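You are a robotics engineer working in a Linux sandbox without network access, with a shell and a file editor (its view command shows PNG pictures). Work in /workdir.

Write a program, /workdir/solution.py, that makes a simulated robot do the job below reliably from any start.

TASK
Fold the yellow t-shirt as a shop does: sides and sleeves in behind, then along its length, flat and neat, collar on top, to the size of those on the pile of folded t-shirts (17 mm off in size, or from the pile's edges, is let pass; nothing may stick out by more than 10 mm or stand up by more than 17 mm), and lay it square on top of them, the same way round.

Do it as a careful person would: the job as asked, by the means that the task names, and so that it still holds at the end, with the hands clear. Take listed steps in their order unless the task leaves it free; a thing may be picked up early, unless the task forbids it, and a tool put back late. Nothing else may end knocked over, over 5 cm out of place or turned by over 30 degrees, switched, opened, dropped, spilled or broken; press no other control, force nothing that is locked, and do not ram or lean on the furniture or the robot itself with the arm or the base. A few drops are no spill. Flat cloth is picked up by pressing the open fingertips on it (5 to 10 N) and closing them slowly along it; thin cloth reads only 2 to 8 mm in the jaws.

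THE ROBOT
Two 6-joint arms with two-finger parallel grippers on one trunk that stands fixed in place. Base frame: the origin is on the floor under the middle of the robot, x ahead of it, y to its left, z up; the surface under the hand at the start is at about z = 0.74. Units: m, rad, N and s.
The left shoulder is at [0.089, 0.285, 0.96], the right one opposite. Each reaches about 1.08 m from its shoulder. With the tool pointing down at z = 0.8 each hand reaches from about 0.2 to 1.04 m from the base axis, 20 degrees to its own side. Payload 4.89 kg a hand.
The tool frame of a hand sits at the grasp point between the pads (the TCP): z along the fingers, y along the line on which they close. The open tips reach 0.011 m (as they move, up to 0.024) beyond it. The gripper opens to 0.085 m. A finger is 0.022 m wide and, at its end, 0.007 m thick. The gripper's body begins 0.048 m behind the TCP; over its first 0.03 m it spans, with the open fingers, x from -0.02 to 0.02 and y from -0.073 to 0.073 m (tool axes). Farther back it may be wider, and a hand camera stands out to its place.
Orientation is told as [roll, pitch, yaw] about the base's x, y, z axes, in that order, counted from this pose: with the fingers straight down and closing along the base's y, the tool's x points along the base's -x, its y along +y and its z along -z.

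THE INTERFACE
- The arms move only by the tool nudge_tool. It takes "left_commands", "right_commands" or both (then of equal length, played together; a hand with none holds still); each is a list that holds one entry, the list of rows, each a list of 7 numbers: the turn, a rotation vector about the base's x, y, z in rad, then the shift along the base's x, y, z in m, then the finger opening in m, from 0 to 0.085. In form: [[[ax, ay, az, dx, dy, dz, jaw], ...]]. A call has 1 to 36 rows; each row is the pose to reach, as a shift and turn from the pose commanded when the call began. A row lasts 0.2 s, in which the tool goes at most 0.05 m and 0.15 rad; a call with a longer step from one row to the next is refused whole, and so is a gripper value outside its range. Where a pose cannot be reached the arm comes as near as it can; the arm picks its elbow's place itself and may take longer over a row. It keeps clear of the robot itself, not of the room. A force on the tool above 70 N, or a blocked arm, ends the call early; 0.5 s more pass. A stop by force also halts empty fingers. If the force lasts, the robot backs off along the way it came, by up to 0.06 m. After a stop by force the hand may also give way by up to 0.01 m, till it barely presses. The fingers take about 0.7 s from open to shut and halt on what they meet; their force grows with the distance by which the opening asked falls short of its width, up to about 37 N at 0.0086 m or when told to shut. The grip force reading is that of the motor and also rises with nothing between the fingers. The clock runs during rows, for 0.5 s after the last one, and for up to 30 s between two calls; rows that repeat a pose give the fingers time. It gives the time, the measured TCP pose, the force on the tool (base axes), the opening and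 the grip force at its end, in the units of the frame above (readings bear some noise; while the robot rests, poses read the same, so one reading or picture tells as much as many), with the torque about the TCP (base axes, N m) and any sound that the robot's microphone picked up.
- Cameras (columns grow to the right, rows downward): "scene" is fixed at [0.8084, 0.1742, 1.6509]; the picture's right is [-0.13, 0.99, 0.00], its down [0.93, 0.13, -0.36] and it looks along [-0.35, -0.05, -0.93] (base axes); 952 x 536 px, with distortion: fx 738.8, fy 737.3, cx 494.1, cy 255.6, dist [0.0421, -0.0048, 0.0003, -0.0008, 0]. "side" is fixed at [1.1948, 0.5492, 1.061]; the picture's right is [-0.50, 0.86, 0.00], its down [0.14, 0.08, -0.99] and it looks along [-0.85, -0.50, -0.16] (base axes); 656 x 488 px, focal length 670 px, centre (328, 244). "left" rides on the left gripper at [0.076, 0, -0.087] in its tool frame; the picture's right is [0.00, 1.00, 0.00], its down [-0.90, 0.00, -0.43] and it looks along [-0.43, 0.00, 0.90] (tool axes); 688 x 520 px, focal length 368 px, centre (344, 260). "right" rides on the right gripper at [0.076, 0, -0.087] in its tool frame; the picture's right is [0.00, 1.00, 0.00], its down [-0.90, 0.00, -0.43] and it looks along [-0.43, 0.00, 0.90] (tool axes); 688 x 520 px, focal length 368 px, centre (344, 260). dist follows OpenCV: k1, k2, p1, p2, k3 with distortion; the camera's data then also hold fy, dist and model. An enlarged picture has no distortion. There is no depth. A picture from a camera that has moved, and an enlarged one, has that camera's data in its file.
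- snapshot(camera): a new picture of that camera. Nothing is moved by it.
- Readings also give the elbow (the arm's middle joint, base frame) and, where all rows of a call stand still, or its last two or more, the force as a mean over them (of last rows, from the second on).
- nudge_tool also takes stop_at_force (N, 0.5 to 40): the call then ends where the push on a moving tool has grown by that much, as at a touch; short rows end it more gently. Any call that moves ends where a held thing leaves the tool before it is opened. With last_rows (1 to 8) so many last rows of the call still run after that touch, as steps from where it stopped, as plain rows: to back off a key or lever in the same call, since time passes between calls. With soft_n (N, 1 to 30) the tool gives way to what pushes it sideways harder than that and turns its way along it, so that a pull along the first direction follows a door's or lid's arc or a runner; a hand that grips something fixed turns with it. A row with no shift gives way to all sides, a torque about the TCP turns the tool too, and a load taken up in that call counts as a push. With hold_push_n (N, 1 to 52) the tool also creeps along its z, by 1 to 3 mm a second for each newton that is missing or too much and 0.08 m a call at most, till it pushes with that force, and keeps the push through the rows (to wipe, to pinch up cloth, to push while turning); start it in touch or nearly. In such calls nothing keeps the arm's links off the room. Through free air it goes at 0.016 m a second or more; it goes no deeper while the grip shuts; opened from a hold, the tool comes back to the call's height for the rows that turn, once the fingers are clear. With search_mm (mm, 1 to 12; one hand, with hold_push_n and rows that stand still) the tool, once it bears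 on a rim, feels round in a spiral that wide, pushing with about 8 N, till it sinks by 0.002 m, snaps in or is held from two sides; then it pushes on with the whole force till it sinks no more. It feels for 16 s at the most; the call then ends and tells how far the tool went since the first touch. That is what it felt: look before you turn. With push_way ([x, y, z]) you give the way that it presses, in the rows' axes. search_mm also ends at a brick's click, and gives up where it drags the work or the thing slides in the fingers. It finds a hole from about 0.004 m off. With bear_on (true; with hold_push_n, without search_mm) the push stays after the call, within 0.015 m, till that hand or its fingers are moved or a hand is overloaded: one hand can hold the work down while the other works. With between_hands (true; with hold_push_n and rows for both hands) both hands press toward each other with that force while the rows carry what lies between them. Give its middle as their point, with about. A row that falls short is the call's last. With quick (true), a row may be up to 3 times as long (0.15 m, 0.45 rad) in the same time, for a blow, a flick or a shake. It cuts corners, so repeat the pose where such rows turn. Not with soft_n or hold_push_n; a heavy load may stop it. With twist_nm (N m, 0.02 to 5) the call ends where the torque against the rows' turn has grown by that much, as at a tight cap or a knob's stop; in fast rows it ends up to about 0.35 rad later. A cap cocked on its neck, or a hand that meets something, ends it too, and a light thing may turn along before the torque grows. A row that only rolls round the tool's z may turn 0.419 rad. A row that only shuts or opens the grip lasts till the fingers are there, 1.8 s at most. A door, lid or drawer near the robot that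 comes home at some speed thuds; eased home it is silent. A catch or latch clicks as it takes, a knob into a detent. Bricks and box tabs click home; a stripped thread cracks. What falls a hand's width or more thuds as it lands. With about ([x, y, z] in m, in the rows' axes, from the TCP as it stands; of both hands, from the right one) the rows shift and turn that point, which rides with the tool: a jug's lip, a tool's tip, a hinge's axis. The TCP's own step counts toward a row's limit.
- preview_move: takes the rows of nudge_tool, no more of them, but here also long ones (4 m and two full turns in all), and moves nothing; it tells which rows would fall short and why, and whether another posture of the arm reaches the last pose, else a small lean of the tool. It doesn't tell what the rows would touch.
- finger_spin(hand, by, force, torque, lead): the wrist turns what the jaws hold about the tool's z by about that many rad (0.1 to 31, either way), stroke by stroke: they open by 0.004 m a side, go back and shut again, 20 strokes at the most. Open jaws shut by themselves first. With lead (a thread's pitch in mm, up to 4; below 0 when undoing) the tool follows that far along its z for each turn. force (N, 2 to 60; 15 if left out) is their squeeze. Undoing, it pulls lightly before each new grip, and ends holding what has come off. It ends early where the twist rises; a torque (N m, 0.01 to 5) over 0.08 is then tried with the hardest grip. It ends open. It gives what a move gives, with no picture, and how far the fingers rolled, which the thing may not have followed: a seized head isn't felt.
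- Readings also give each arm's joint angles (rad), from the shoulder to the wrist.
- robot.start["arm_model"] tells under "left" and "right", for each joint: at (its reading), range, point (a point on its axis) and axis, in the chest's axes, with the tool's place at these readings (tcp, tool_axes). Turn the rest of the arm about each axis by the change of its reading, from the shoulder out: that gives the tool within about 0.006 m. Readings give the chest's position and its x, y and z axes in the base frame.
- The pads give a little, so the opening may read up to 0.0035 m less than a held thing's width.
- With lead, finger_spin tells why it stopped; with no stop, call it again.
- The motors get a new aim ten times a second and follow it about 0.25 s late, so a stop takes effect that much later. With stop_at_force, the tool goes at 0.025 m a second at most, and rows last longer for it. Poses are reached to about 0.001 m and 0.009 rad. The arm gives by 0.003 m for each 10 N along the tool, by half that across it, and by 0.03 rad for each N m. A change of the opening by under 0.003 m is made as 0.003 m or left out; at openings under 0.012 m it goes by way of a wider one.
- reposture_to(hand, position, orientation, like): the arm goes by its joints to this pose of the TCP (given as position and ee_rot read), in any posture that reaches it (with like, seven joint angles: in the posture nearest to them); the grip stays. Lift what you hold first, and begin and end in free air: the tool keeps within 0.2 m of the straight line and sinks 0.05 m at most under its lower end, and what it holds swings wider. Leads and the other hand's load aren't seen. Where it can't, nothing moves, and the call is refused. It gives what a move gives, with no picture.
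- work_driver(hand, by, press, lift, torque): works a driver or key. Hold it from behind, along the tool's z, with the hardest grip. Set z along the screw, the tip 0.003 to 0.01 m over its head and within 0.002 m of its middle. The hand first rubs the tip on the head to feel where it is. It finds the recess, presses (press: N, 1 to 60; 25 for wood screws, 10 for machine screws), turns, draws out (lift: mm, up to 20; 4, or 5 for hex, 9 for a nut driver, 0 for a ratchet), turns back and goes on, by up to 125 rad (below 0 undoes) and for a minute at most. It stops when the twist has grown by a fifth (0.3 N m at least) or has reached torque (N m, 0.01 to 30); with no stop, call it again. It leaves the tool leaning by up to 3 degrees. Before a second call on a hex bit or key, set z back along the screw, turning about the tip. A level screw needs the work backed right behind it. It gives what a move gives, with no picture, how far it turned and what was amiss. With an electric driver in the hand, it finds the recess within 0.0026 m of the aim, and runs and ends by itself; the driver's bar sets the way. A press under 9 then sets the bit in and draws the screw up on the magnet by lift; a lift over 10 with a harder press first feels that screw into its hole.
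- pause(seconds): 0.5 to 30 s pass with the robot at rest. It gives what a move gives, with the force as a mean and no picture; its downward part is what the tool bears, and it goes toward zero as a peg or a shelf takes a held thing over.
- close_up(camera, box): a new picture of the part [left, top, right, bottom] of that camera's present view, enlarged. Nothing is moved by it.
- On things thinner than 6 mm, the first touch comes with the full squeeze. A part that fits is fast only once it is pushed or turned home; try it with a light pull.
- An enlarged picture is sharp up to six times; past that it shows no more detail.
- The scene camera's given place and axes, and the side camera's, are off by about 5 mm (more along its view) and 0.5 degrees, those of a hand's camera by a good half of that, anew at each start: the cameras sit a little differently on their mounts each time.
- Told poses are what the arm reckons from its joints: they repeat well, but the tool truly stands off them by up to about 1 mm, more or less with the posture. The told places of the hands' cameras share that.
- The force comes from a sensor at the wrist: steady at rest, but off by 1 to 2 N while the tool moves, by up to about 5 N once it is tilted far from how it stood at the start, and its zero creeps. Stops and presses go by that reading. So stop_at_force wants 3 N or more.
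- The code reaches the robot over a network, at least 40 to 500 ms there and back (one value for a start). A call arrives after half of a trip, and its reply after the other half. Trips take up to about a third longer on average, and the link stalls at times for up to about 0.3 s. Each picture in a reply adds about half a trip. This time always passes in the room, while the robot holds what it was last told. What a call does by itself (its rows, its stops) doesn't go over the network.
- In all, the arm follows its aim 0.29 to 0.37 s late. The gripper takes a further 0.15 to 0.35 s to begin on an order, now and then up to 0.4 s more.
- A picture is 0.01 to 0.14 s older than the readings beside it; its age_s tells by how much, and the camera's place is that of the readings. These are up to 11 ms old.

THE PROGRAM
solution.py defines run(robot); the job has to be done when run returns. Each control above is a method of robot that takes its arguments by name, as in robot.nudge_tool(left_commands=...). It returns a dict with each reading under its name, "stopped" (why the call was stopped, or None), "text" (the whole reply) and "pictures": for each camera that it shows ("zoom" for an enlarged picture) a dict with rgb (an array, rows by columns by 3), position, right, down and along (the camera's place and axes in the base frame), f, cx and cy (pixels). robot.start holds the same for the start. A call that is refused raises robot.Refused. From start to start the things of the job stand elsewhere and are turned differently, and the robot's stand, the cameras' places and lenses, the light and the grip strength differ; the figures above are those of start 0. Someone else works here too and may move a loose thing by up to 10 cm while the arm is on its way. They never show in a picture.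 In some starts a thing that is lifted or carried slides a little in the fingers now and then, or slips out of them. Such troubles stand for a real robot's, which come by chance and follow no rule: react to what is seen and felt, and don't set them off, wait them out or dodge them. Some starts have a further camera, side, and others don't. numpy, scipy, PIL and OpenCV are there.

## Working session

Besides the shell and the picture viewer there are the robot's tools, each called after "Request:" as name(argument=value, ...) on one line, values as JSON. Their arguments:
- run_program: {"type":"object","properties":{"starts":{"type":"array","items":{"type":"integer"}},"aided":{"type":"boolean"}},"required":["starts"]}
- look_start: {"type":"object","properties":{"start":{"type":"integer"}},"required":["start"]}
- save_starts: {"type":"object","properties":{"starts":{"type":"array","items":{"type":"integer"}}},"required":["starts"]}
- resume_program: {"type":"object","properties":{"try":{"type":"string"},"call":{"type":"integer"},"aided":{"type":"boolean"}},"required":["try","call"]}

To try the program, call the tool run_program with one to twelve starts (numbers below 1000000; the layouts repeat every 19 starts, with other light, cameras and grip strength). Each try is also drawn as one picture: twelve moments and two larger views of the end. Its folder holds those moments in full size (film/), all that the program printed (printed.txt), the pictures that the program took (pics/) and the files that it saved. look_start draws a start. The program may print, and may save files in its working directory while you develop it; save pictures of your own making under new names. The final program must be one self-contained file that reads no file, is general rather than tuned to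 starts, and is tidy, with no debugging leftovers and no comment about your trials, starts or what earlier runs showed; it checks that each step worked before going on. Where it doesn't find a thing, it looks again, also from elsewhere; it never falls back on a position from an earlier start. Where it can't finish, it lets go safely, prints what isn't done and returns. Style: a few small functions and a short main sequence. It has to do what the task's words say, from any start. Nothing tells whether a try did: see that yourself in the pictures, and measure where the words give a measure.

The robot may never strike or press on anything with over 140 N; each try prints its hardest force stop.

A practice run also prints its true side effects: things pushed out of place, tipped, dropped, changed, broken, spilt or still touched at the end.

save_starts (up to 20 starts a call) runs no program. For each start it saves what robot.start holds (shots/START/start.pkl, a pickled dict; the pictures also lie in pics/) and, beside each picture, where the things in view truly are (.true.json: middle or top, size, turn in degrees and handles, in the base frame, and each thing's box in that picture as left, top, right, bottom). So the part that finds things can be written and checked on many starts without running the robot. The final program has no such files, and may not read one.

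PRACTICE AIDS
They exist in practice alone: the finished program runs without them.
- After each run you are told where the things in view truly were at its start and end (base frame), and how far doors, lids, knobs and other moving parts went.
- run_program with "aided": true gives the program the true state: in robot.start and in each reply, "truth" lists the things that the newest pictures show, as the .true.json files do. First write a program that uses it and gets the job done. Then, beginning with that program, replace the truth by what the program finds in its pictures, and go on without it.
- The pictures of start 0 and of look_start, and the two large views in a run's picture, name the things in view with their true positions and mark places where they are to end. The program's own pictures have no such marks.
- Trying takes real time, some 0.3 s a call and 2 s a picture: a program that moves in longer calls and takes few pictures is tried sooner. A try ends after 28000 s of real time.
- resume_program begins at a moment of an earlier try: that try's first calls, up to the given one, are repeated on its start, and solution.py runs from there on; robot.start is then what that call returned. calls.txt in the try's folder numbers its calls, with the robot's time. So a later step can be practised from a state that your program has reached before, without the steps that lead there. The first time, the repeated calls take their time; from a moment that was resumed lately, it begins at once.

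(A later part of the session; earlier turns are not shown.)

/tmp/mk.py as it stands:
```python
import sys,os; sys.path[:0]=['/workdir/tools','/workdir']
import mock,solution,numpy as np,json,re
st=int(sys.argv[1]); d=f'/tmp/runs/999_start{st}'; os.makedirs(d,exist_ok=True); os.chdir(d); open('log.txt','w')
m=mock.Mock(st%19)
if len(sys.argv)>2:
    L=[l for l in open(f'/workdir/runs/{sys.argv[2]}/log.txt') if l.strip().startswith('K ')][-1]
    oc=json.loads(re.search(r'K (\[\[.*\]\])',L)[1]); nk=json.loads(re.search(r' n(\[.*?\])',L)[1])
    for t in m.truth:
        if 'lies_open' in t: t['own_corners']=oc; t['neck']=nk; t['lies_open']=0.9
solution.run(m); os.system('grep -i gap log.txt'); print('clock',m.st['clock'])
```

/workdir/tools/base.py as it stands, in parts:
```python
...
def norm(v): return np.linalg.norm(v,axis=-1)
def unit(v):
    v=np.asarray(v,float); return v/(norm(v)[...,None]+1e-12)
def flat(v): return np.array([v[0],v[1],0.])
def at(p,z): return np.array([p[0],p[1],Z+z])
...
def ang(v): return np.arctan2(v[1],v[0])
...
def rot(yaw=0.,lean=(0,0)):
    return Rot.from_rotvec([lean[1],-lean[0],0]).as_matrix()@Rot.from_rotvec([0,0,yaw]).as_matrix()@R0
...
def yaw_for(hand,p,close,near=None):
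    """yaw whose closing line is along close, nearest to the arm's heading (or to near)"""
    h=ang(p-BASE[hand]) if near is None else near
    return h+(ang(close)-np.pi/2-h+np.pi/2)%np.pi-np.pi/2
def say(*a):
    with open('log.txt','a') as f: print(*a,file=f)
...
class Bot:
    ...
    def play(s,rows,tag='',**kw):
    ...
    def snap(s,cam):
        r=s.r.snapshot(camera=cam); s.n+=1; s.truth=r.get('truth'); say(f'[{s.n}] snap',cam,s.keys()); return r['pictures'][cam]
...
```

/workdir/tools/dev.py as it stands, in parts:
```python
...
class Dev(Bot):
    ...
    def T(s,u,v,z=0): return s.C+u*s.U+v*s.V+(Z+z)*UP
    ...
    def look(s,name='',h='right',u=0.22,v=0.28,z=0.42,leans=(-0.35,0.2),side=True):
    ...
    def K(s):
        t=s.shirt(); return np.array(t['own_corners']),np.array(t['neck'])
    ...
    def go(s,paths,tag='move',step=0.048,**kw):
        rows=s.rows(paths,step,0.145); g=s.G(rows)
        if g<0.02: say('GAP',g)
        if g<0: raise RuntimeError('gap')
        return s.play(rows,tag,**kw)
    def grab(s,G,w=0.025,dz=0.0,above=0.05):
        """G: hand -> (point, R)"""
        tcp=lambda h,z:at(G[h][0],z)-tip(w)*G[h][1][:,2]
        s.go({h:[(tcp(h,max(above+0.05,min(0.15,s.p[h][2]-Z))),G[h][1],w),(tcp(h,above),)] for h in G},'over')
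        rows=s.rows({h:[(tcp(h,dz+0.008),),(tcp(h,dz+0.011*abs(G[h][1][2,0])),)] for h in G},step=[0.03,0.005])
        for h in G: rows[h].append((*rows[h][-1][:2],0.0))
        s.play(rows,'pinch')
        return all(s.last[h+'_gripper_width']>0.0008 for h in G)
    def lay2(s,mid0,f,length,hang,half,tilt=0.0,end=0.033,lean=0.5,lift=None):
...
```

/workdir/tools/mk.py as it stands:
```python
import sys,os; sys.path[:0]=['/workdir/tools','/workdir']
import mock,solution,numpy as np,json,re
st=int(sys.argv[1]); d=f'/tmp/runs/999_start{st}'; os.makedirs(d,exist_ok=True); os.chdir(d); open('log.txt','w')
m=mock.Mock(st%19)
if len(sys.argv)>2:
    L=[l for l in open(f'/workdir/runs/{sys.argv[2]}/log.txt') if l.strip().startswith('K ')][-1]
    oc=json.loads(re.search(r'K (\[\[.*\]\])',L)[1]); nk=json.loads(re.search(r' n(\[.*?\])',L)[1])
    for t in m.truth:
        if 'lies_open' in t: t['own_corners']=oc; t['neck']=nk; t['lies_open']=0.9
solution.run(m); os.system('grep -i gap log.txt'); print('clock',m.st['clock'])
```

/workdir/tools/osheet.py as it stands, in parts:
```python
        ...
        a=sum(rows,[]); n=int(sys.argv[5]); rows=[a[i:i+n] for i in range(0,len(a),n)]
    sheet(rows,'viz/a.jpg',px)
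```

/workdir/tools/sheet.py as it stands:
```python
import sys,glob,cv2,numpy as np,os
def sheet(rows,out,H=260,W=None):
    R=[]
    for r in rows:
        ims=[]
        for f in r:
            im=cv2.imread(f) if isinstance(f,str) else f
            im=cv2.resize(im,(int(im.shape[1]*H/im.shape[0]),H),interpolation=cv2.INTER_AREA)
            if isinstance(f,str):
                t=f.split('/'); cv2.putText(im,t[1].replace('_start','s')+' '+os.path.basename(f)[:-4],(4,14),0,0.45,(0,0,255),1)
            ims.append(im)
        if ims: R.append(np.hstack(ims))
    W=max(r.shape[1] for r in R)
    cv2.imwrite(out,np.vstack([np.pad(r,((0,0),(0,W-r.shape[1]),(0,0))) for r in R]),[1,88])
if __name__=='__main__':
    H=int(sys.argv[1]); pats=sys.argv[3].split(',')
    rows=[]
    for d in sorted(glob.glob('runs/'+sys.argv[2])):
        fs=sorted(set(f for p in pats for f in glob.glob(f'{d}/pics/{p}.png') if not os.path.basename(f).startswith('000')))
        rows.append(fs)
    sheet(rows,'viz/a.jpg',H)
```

Request:
resume_program(try="006_start3", call=22, aided=true)

```text
start 3: the program ran to its end; ended at 76 s after 15 calls; force stops 0; side effects: none; picture: runs/008_start3/film.png
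truly, at the start (base frame, m): yellow t-shirt middle [0.713, 0.102, 0.766], its own corners (two of the hem, then the upper outer ends) [[0.718, 0.084, 0.741], [0.744, 0.146, 0.741], [0.759, 0.185, 0.745], [0.694, 0.005, 0.741]], the middle of its top edge [0.804, 0.171, 0.741], 24% lying open
truly, at the end (base frame, m): yellow t-shirt middle [0.707, -0.087, 0.746], its own corners (two of the hem, then the upper outer ends) [[0.677, -0.31, 0.742], [0.496, -0.13, 0.745], [0.671, 0.076, 0.741], [0.881, -0.158, 0.741]], the middle of its top edge [0.85, 0.037, 0.742], 83% lying open
```

```bash
cd /workdir; cat > tools/tops.py <<'E'
import sys,glob; sys.path.insert(0,'/workdir/tools')
import cv2,numpy as np,os
H=int(sys.argv[1]); n=int(sys.argv[3]); ims=[]
for pat in sys.argv[2].split(','):
  for f in sorted(glob.glob('runs/'+pat)):
    im=cv2.imread(f); im=cv2.resize(im,(int(im.shape[1]*H/im.shape[0]),H),interpolation=cv2.INTER_AREA)
    t=f.split('/'); cv2.putText(im,t[1].replace('_start','s')+' '+os.path.basename(f)[:-4],(4,14),0,0.5,(0,0,255),1); ims.append(im)
R=[np.hstack(ims[i:i+n]) for i in range(0,len(ims),n)]; W=max(r.shape[1] for r in R)
cv2.imwrite('viz/a.jpg',np.vstack([np.pad(r,((0,0),(0,W-r.shape[1]),(0,0))) for r in R]),[1,88])
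E
ls runs/008_start3/pics | tail -14; python3 tools/tops.py 600 '008*/top*.png,008*/pics/03*side.png,008*/pics/04*side.png' 2; grep -v "  K " runs/008_start3/log.txt | cut -c1-200
```

```text
031_right.json
031_right.png
033_right.json
033_right.png
035_right.json
035_right.png
041_side.json
041_side.png
047_right.json
047_right.png
049_right.json
049_right.png
050_side.json
050_side.png
begin Sat Dec 26 02:53:04 2026
[1 t=45.8 w=3] look | l [0.1812, 0.2502, 1.0402] F[-0.4, 0.0, 0.3] j0.0853 | r [0.6652, -0.085, 1.1596] F[0.2, 0.5, 0.1] j0.0853  
[2] snap right 
[3 t=47.5 w=6] look | l [0.1812, 0.2501, 1.0402] F[-0.5, 0.0, 0.7] j0.0853 | r [0.6648, -0.0854, 1.1593] F[0.2, -0.6, -0.4] j0.0853  
[4] snap right 
[5 t=51.8 w=13] over | l [0.4836, -0.0922, 0.8145] F[-0.7, -0.1, 0.8] j0.0248 | r [0.6841, -0.2243, 0.8143] F[0.1, 0.1, -0.2] j0.0248  
[6 t=58.8 w=95] pinch | l [0.4845, -0.0927, 0.7669] F[-1.0, 0.2, 7.1] j0.0016 | r [0.6845, -0.2246, 0.7673] F[-0.6, -1.1, 6.8] j0.0032  
[7 t=63.1 w=140] lift | l [0.7757, 0.1989, 1.2107] F[-1.0, -0.1, 0.1] j0.0016 | r [0.961, 0.0169, 1.2091] F[1.3, -1.5, -0.4] j0.0027  
[8] snap side 
[9 t=67.2 w=176] lay | l [0.4537, -0.1292, 0.7728] F[-0.4, -0.1, 0.0] j0.0016 | r [0.6389, -0.3117, 0.7728] F[0.9, -0.7, 0.4] j0.0024  
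[10 t=69.6 w=190] release | l [0.4329, -0.1501, 0.8578] F[-0.5, -0.6, 0.0] j0.0304 | r [0.618, -0.3327, 0.8575] F[0.8, -0.9, 0.0] j0.0304  
[11 t=73.3 w=194] look | l [0.1817, 0.2505, 1.0395] F[-0.8, -0.3, 0.1] j0.0853 | r [0.6655, -0.0849, 1.1593] F[-0.1, 0.3, -0.1] j0.0853  
[12] snap right 
[13 t=75.1 w=198] look | l [0.1821, 0.2503, 1.0396] F[-0.4, 0.0, 0.3] j0.0853 | r [0.6646, -0.0853, 1.1593] F[0.1, -0.5, 0.1] j0.0853  
[14] snap right 
[15] snap side 
```

View /workdir/viz/a.jpg

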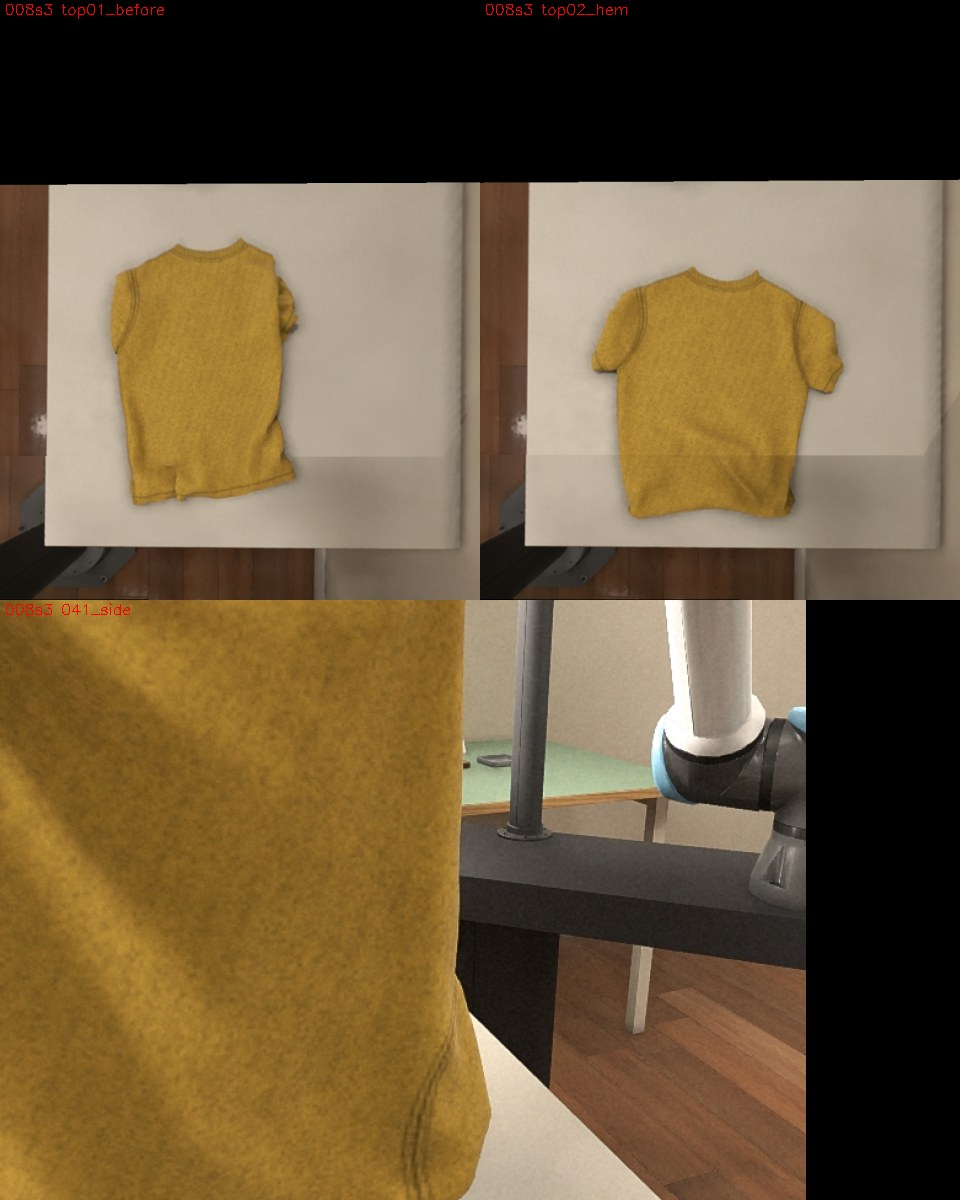

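```bash
cd /workdir; python3 - <<'E'
import cv2,numpy as np
a=[cv2.resize(cv2.imread(f'runs/008_start3/{n}.png')[370:900,130:660],None,fx=1.8,fy=1.8,interpolation=cv2.INTER_CUBIC) for n in ('top01_before','top02_hem')]
s=cv2.imread('runs/008_start3/pics/050_side.png')[244:]; s=cv2.resize(s,(1908,int(244*1908/656)))
cv2.imwrite('viz/a.jpg',np.vstack([np.hstack(a),s]))
E
grep "  K " runs/008_start3/log.txt | uniq
```

```text
      K [[0.682, -0.249, 0.742], [0.462, -0.104, 0.751], [0.709, 0.116, 0.741], [0.854, -0.062, 0.748]] n[0.845, 0.113, 0.742] top0.771 open0.74
      K [[0.679, -0.238, 0.741], [0.47, -0.096, 0.742], [0.709, 0.116, 0.741], [0.854, -0.063, 0.748]] n[0.843, 0.113, 0.742] top0.771 open0.74
      K [[0.996, 0.01, 1.178], [0.779, 0.167, 1.179], [0.764, 0.17, 0.846], [0.975, -0.024, 0.881]] n[0.927, 0.097, 0.803] top1.2 open0.2
      K [[0.996, 0.01, 1.178], [0.78, 0.167, 1.179], [0.759, 0.164, 0.846], [0.976, -0.027, 0.881]] n[0.92, 0.09, 0.803] top1.2 open0.19
      K [[0.676, -0.311, 0.745], [0.496, -0.13, 0.745], [0.671, 0.076, 0.741], [0.881, -0.158, 0.741]] n[0.85, 0.037, 0.742] top0.768 open0.83
      K [[0.677, -0.31, 0.742], [0.496, -0.13, 0.745], [0.671, 0.076, 0.741], [0.881, -0.158, 0.741]] n[0.85, 0.037, 0.742] top0.77 open0.83
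```

View /workdir/viz/a.jpg

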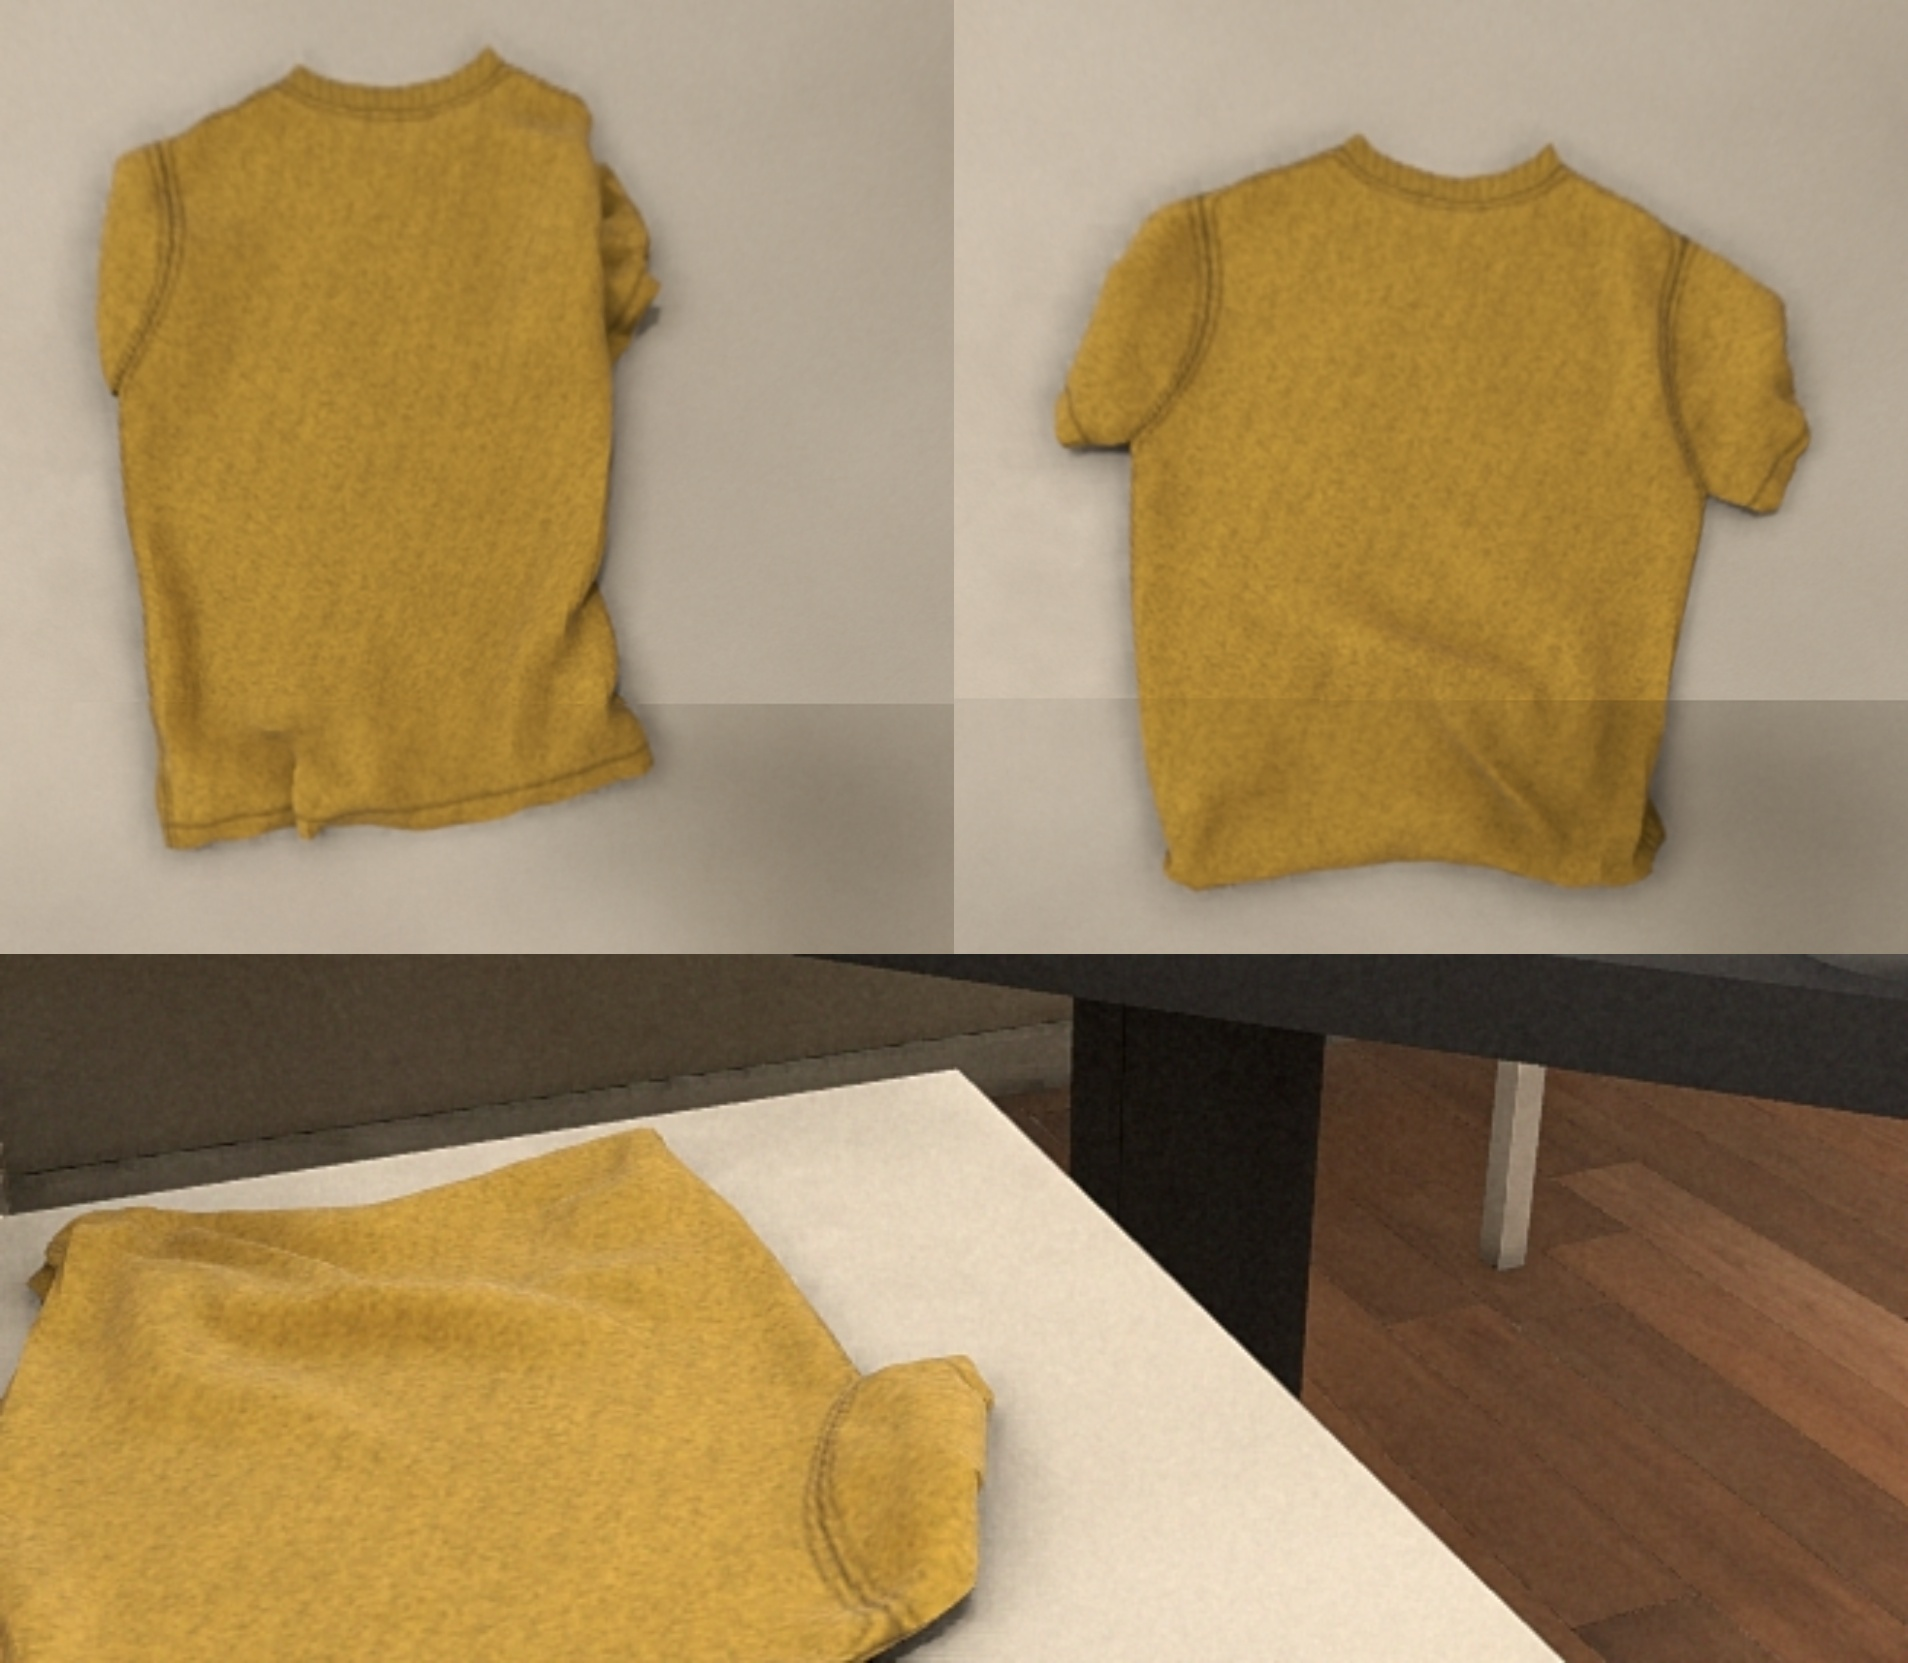

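```bash
cd /workdir; tail -3 runs/008_start3/calls.txt; cat > solution.py <<'E'
import sys; sys.path.insert(0,'/workdir/tools')
from dev import *
def run(robot):
    b=Dev(robot); U,V=b.U,b.V
    b.snap('right')
    oc,nk=b.K()
    for p,d in ((b.T(0.29,0.50),-V),(b.T(0.29,0.50),U),(b.T(0.06,0.43),U),(b.T(0.06,0.30),U),(b.T(0.06,0.18),U),(b.T(0.30,0.13),U)):
        y=ang(d)
        b.go({'right':[(at(p-0.035*d,0.085),rot(y,0.35*d),0.085)]})
        b.snap('right')
E
python3 tools/mk.py 3 008_start3
```

```text
35 75.1 s nudge_tool
36 75.2 s snapshot
37 75.4 s snapshot
clock 13.8
```

Request:
resume_program(try="008_start3", call=36, aided=true)

```text
start 3: the program ran to its end; ended at 90 s after 13 calls; force stops 0; side effects: none; picture: runs/009_start3/film.png
truly, at the start (base frame, m): yellow t-shirt middle [0.713, 0.102, 0.766], its own corners (two of the hem, then the upper outer ends) [[0.718, 0.084, 0.741], [0.744, 0.146, 0.741], [0.759, 0.185, 0.745], [0.694, 0.005, 0.741]], the middle of its top edge [0.804, 0.171, 0.741], 24% lying open
truly, at the end (base frame, m): yellow t-shirt middle [0.707, -0.087, 0.746], its own corners (two of the hem, then the upper outer ends) [[0.677, -0.31, 0.742], [0.496, -0.13, 0.745], [0.671, 0.076, 0.741], [0.881, -0.158, 0.741]], the middle of its top edge [0.85, 0.037, 0.742], 83% lying open
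```

```bash
cd /workdir; python3 - <<'E'
import sys,glob; sys.path.insert(0,'/workdir/tools')
from sheet import sheet
f=sorted(x for x in glob.glob(f'runs/009_start3/pics/*right.png') if '/000_' not in x)[-6:]
sheet([f[:3],f[3:]],'viz/a.jpg',500)
E
```

```text
(no output)
```

View /workdir/viz/a.jpg

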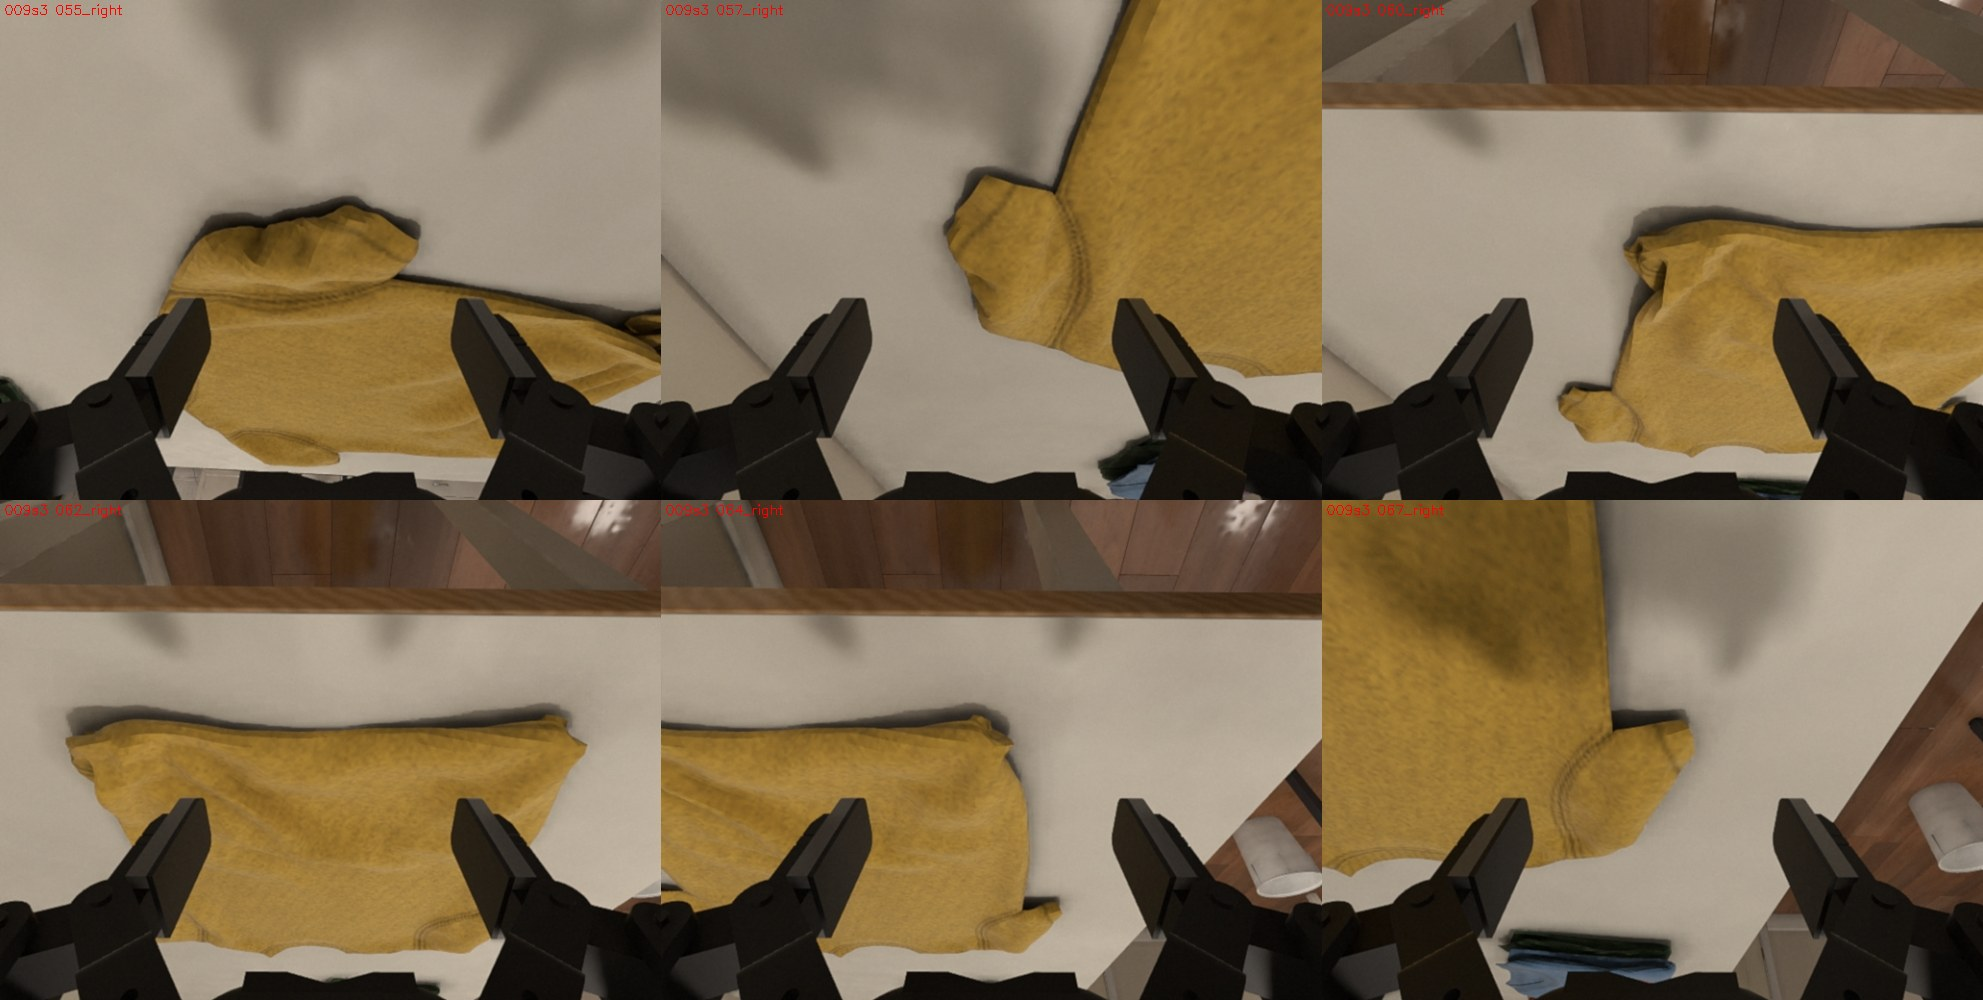

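```bash
cd /workdir; cat >> tools/dev.py <<'E'
def yellow(rgb):
    hsv=cv2.cvtColor(rgb,cv2.COLOR_RGB2HSV)
    return (hsv[...,0]>14)&(hsv[...,0]<34)&(hsv[...,1]>135)&(hsv[...,2]>50)
def outline(b,im,res=0.001,box=(-0.1,0.9,-0.08,0.72)):
    m=cv2.morphologyEx(yellow(im).astype(np.uint8),cv2.MORPH_OPEN,np.ones((3,3)))
    c=max(cv2.findContours(m,cv2.RETR_EXTERNAL,cv2.CHAIN_APPROX_NONE)[0],key=cv2.contourArea)[:,0].astype(float)
    from scipy.ndimage import gaussian_filter1d as g
    P=b.C+(box[1]-c[:,1:]*res)*b.U+(box[2]+c[:,:1]*res)*b.V
    t=unit(g(P,8,axis=0,order=1,mode='wrap')-0); t=unit(np.roll(g(P,6,axis=0,mode='wrap'),-1,0)-np.roll(g(P,6,axis=0,mode='wrap'),1,0))
    N=np.cross(t,UP)
    if ((P-P.mean(0))*N).sum()<0: N=-N
    return g(P,1.5,axis=0,mode='wrap'),N
def edge(O,p):
    i=norm(O[0]-flat(p)).argmin(); return O[0][i],O[1][i]
E
cat > solution.py <<'E'
import sys; sys.path.insert(0,'/workdir/tools')
from dev import *
def run(robot):
    b=Dev(robot); U,V=b.U,b.V
    O=outline(b,b.look('before',side=False))
    h='right'
    tests=[((0.20,0.46),0.04,0.012,0.07),((0.20,0.15),0.03,0.008,0.09),((0.44,0.41),0.05,0.020,0.05),((0.45,0.23),0.04,0.030,0.0),((0.12,0.15),0.06,0.024,0.04),((0.13,0.45),0.02,0.005,0.1)]
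    for (u,v),w,ins,lean in tests:
        p,n=edge(O,b.T(u,v)); R=rot(yaw_for(h,p,n),-lean*n)
        ok=b.grab({h:(p-ins*n,R)},w=w,dz=-0.0005,above=0.03)
        say('TEST',w,ins,lean,ok,b.last[h+'_gripper_width'])
        q=b.p[h]
        b.go({h:[(q+0.03*UP,)]},'up'); b.snap(h)
        rows=b.rows({h:[(q+0.004*UP+(ins-0.002)*n,)]},step=0.03)
        rows[h].append((*rows[h][-1][:2],0.03)); b.play(rows,'down'); 
        b.go({h:[(q+0.06*UP+(ins+0.01)*n,)]},'off'); b.snap(h)
    b.look('after')
E
python3 tools/mk.py 3 008_start3
```

```text
clock 52.0
```

Request:
resume_program(try="008_start3", call=36, aided=true)

```text
start 3: the program ran to its end; ended at 150 s after 51 calls; force stops 0; side effects: none; picture: runs/010_start3/film.png
truly, at the start (base frame, m): yellow t-shirt middle [0.713, 0.102, 0.766], its own corners (two of the hem, then the upper outer ends) [[0.718, 0.084, 0.741], [0.744, 0.146, 0.741], [0.759, 0.185, 0.745], [0.694, 0.005, 0.741]], the middle of its top edge [0.804, 0.171, 0.741], 24% lying open
truly, at the end (base frame, m): yellow t-shirt middle [0.734, -0.047, 0.746], its own corners (two of the hem, then the upper outer ends) [[0.648, -0.272, 0.743], [0.498, -0.052, 0.75], [0.725, 0.117, 0.741], [0.897, -0.152, 0.741]], the middle of its top edge [0.902, 0.051, 0.742], 87% lying open
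```

```bash
cd /workdir; python3 - <<'E'
import sys,glob; sys.path.insert(0,'/workdir/tools')
from sheet import sheet
f=sorted(x for x in glob.glob(f'runs/010_start3/pics/*right.png') if '/000_' not in x)[-14:-2]
sheet([f[:4],f[4:8],f[8:],sorted(glob.glob('runs/010_start3/top*'))],'viz/a.jpg',380)
E
grep -v "  K " runs/010_start3/log.txt | grep -v snap | sed 's/| l .*| r/| r/' | cut -c1-200
```

```text
begin Sat Dec 26 03:03:49 2026
[1 t=77.2 w=3] look | r [0.6665, -0.0841, 1.1612] F[-0.2, 0.8, 0.2] j0.0853  
[3 t=79.1 w=6] look | r [0.6664, -0.0845, 1.1598] F[0.5, -0.2, 0.0] j0.0853  
[5 t=82.4 w=11] over | r [0.7729, -0.2123, 0.7926] F[0.0, 0.0, 0.3] j0.04  
[6 t=85.1 w=26] pinch | r [0.7738, -0.2121, 0.7656] F[-0.6, 0.8, 7.7] j0.0032  
TEST 0.04 0.012 0.07 True 0.0032
[7 t=86.0 w=33] up | r [0.7727, -0.2124, 0.792] F[0.2, 0.0, -0.4] j0.0027  
[9 t=87.8 w=49] down | r [0.7785, -0.221, 0.7662] F[0.2, 0.0, 0.2] j0.03  
[10 t=89.0 w=57] off | r [0.7854, -0.2309, 0.8225] F[0.3, 0.0, -0.3] j0.03  
[12 t=91.5 w=62] over | r [0.5636, -0.0105, 0.7936] F[0.1, -0.1, 0.0] j0.03  
[13 t=94.2 w=76] pinch | r [0.5646, -0.0107, 0.7658] F[0.9, -1.1, 5.7] j0.0016  
TEST 0.03 0.008 0.09 True 0.0016
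[14 t=95.1 w=84] up | r [0.5637, -0.0111, 0.7926] F[0.1, -0.1, -0.4] j0.0012  
[16 t=97.1 w=99] down | r [0.5594, -0.0071, 0.7672] F[0.2, -0.1, -0.2] j0.03  
[17 t=98.3 w=106] off | r [0.5504, 0.0011, 0.8228] F[0.2, -0.3, -0.4] j0.03  
[19 t=101.1 w=109] over | r [0.8817, -0.028, 0.7905] F[0.5, 0.1, -0.3] j0.05  
[20 t=104.8 w=148] pinch | r [0.8824, -0.0277, 0.7661] F[-1.9, -1.0, 9.9] j0.004  
TEST 0.05 0.02 0.05 True 0.004
[21 t=105.8 w=163] up | r [0.8813, -0.028, 0.7894] F[0.4, -0.5, -0.5] j0.004  
[23 t=107.7 w=191] down | r [0.8993, -0.022, 0.7671] F[0.7, -0.4, 4.0] j0.03  
[24 t=108.9 w=203] off | r [0.9103, -0.0191, 0.8211] F[0.3, -0.1, -0.6] j0.03  
[26 t=113.8 w=209] over | r [0.7699, 0.0763, 0.7928] F[0.2, -0.1, 0.3] j0.04  
[27 t=120.6 w=265] pinch | r [0.7707, 0.0762, 0.7665] F[-1.1, -0.8, 7.7] j0.0048  
TEST 0.04 0.03 0.0 True 0.0048
[28 t=121.6 w=276] up | r [0.7699, 0.0758, 0.7921] F[-0.1, -0.4, -0.1] j0.004  
[30 t=123.6 w=292] down | r [0.7827, 0.1012, 0.7666] F[0.3, -0.1, 1.1] j0.03  
[31 t=124.8 w=300] off | r [0.7889, 0.1115, 0.8225] F[0.3, 0.0, -0.4] j0.03  
[33 t=128.1 w=304] over | r [0.5256, -0.0824, 0.7895] F[0.4, 0.1, 0.4] j0.06  
[34 t=132.0 w=331] pinch | r [0.5278, -0.0817, 0.7659] F[2.5, -2.3, 15.8] j0.0048  
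TEST 0.06 0.024 0.04 True 0.0048
[35 t=133.0 w=343] up | r [0.5255, -0.0824, 0.7887] F[0.4, -0.3, -0.3] j0.0044  
[37 t=135.0 w=364] down | r [0.508, -0.0685, 0.7646] F[-0.1, 0.0, 5.5] j0.0308  
[38 t=136.1 w=375] off | r [0.4986, -0.0611, 0.8183] F[0.4, -0.3, 0.0] j0.0304  
[40 t=138.7 w=380] over | r [0.72, -0.2596, 0.7946] F[-0.2, -0.2, 0.5] j0.0204  
[41 t=141.2 w=383] pinch | r [0.7196, -0.2598, 0.7645] F[0.0, -0.5, 0.5] j0.0  
TEST 0.02 0.005 0.1 False 0.0
[42 t=142.2 w=384] up | r [0.7194, -0.2598, 0.7937] F[-0.3, -0.2, -0.6] j0.0  
[44 t=144.1 w=388] down | r [0.7216, -0.2617, 0.7685] F[-0.3, -0.1, 0.3] j0.03  
[45 t=145.3 w=389] off | r [0.7288, -0.2715, 0.8241] F[0.0, -0.2, -0.3] j0.03  
[47 t=148.1 w=394] look | r [0.6666, -0.0848, 1.1601] F[0.1, 0.3, -0.1] j0.0853  
[49 t=149.8 w=397] look | r [0.6662, -0.0846, 1.1596] F[0.2, -0.4, 0.2] j0.0853  
```

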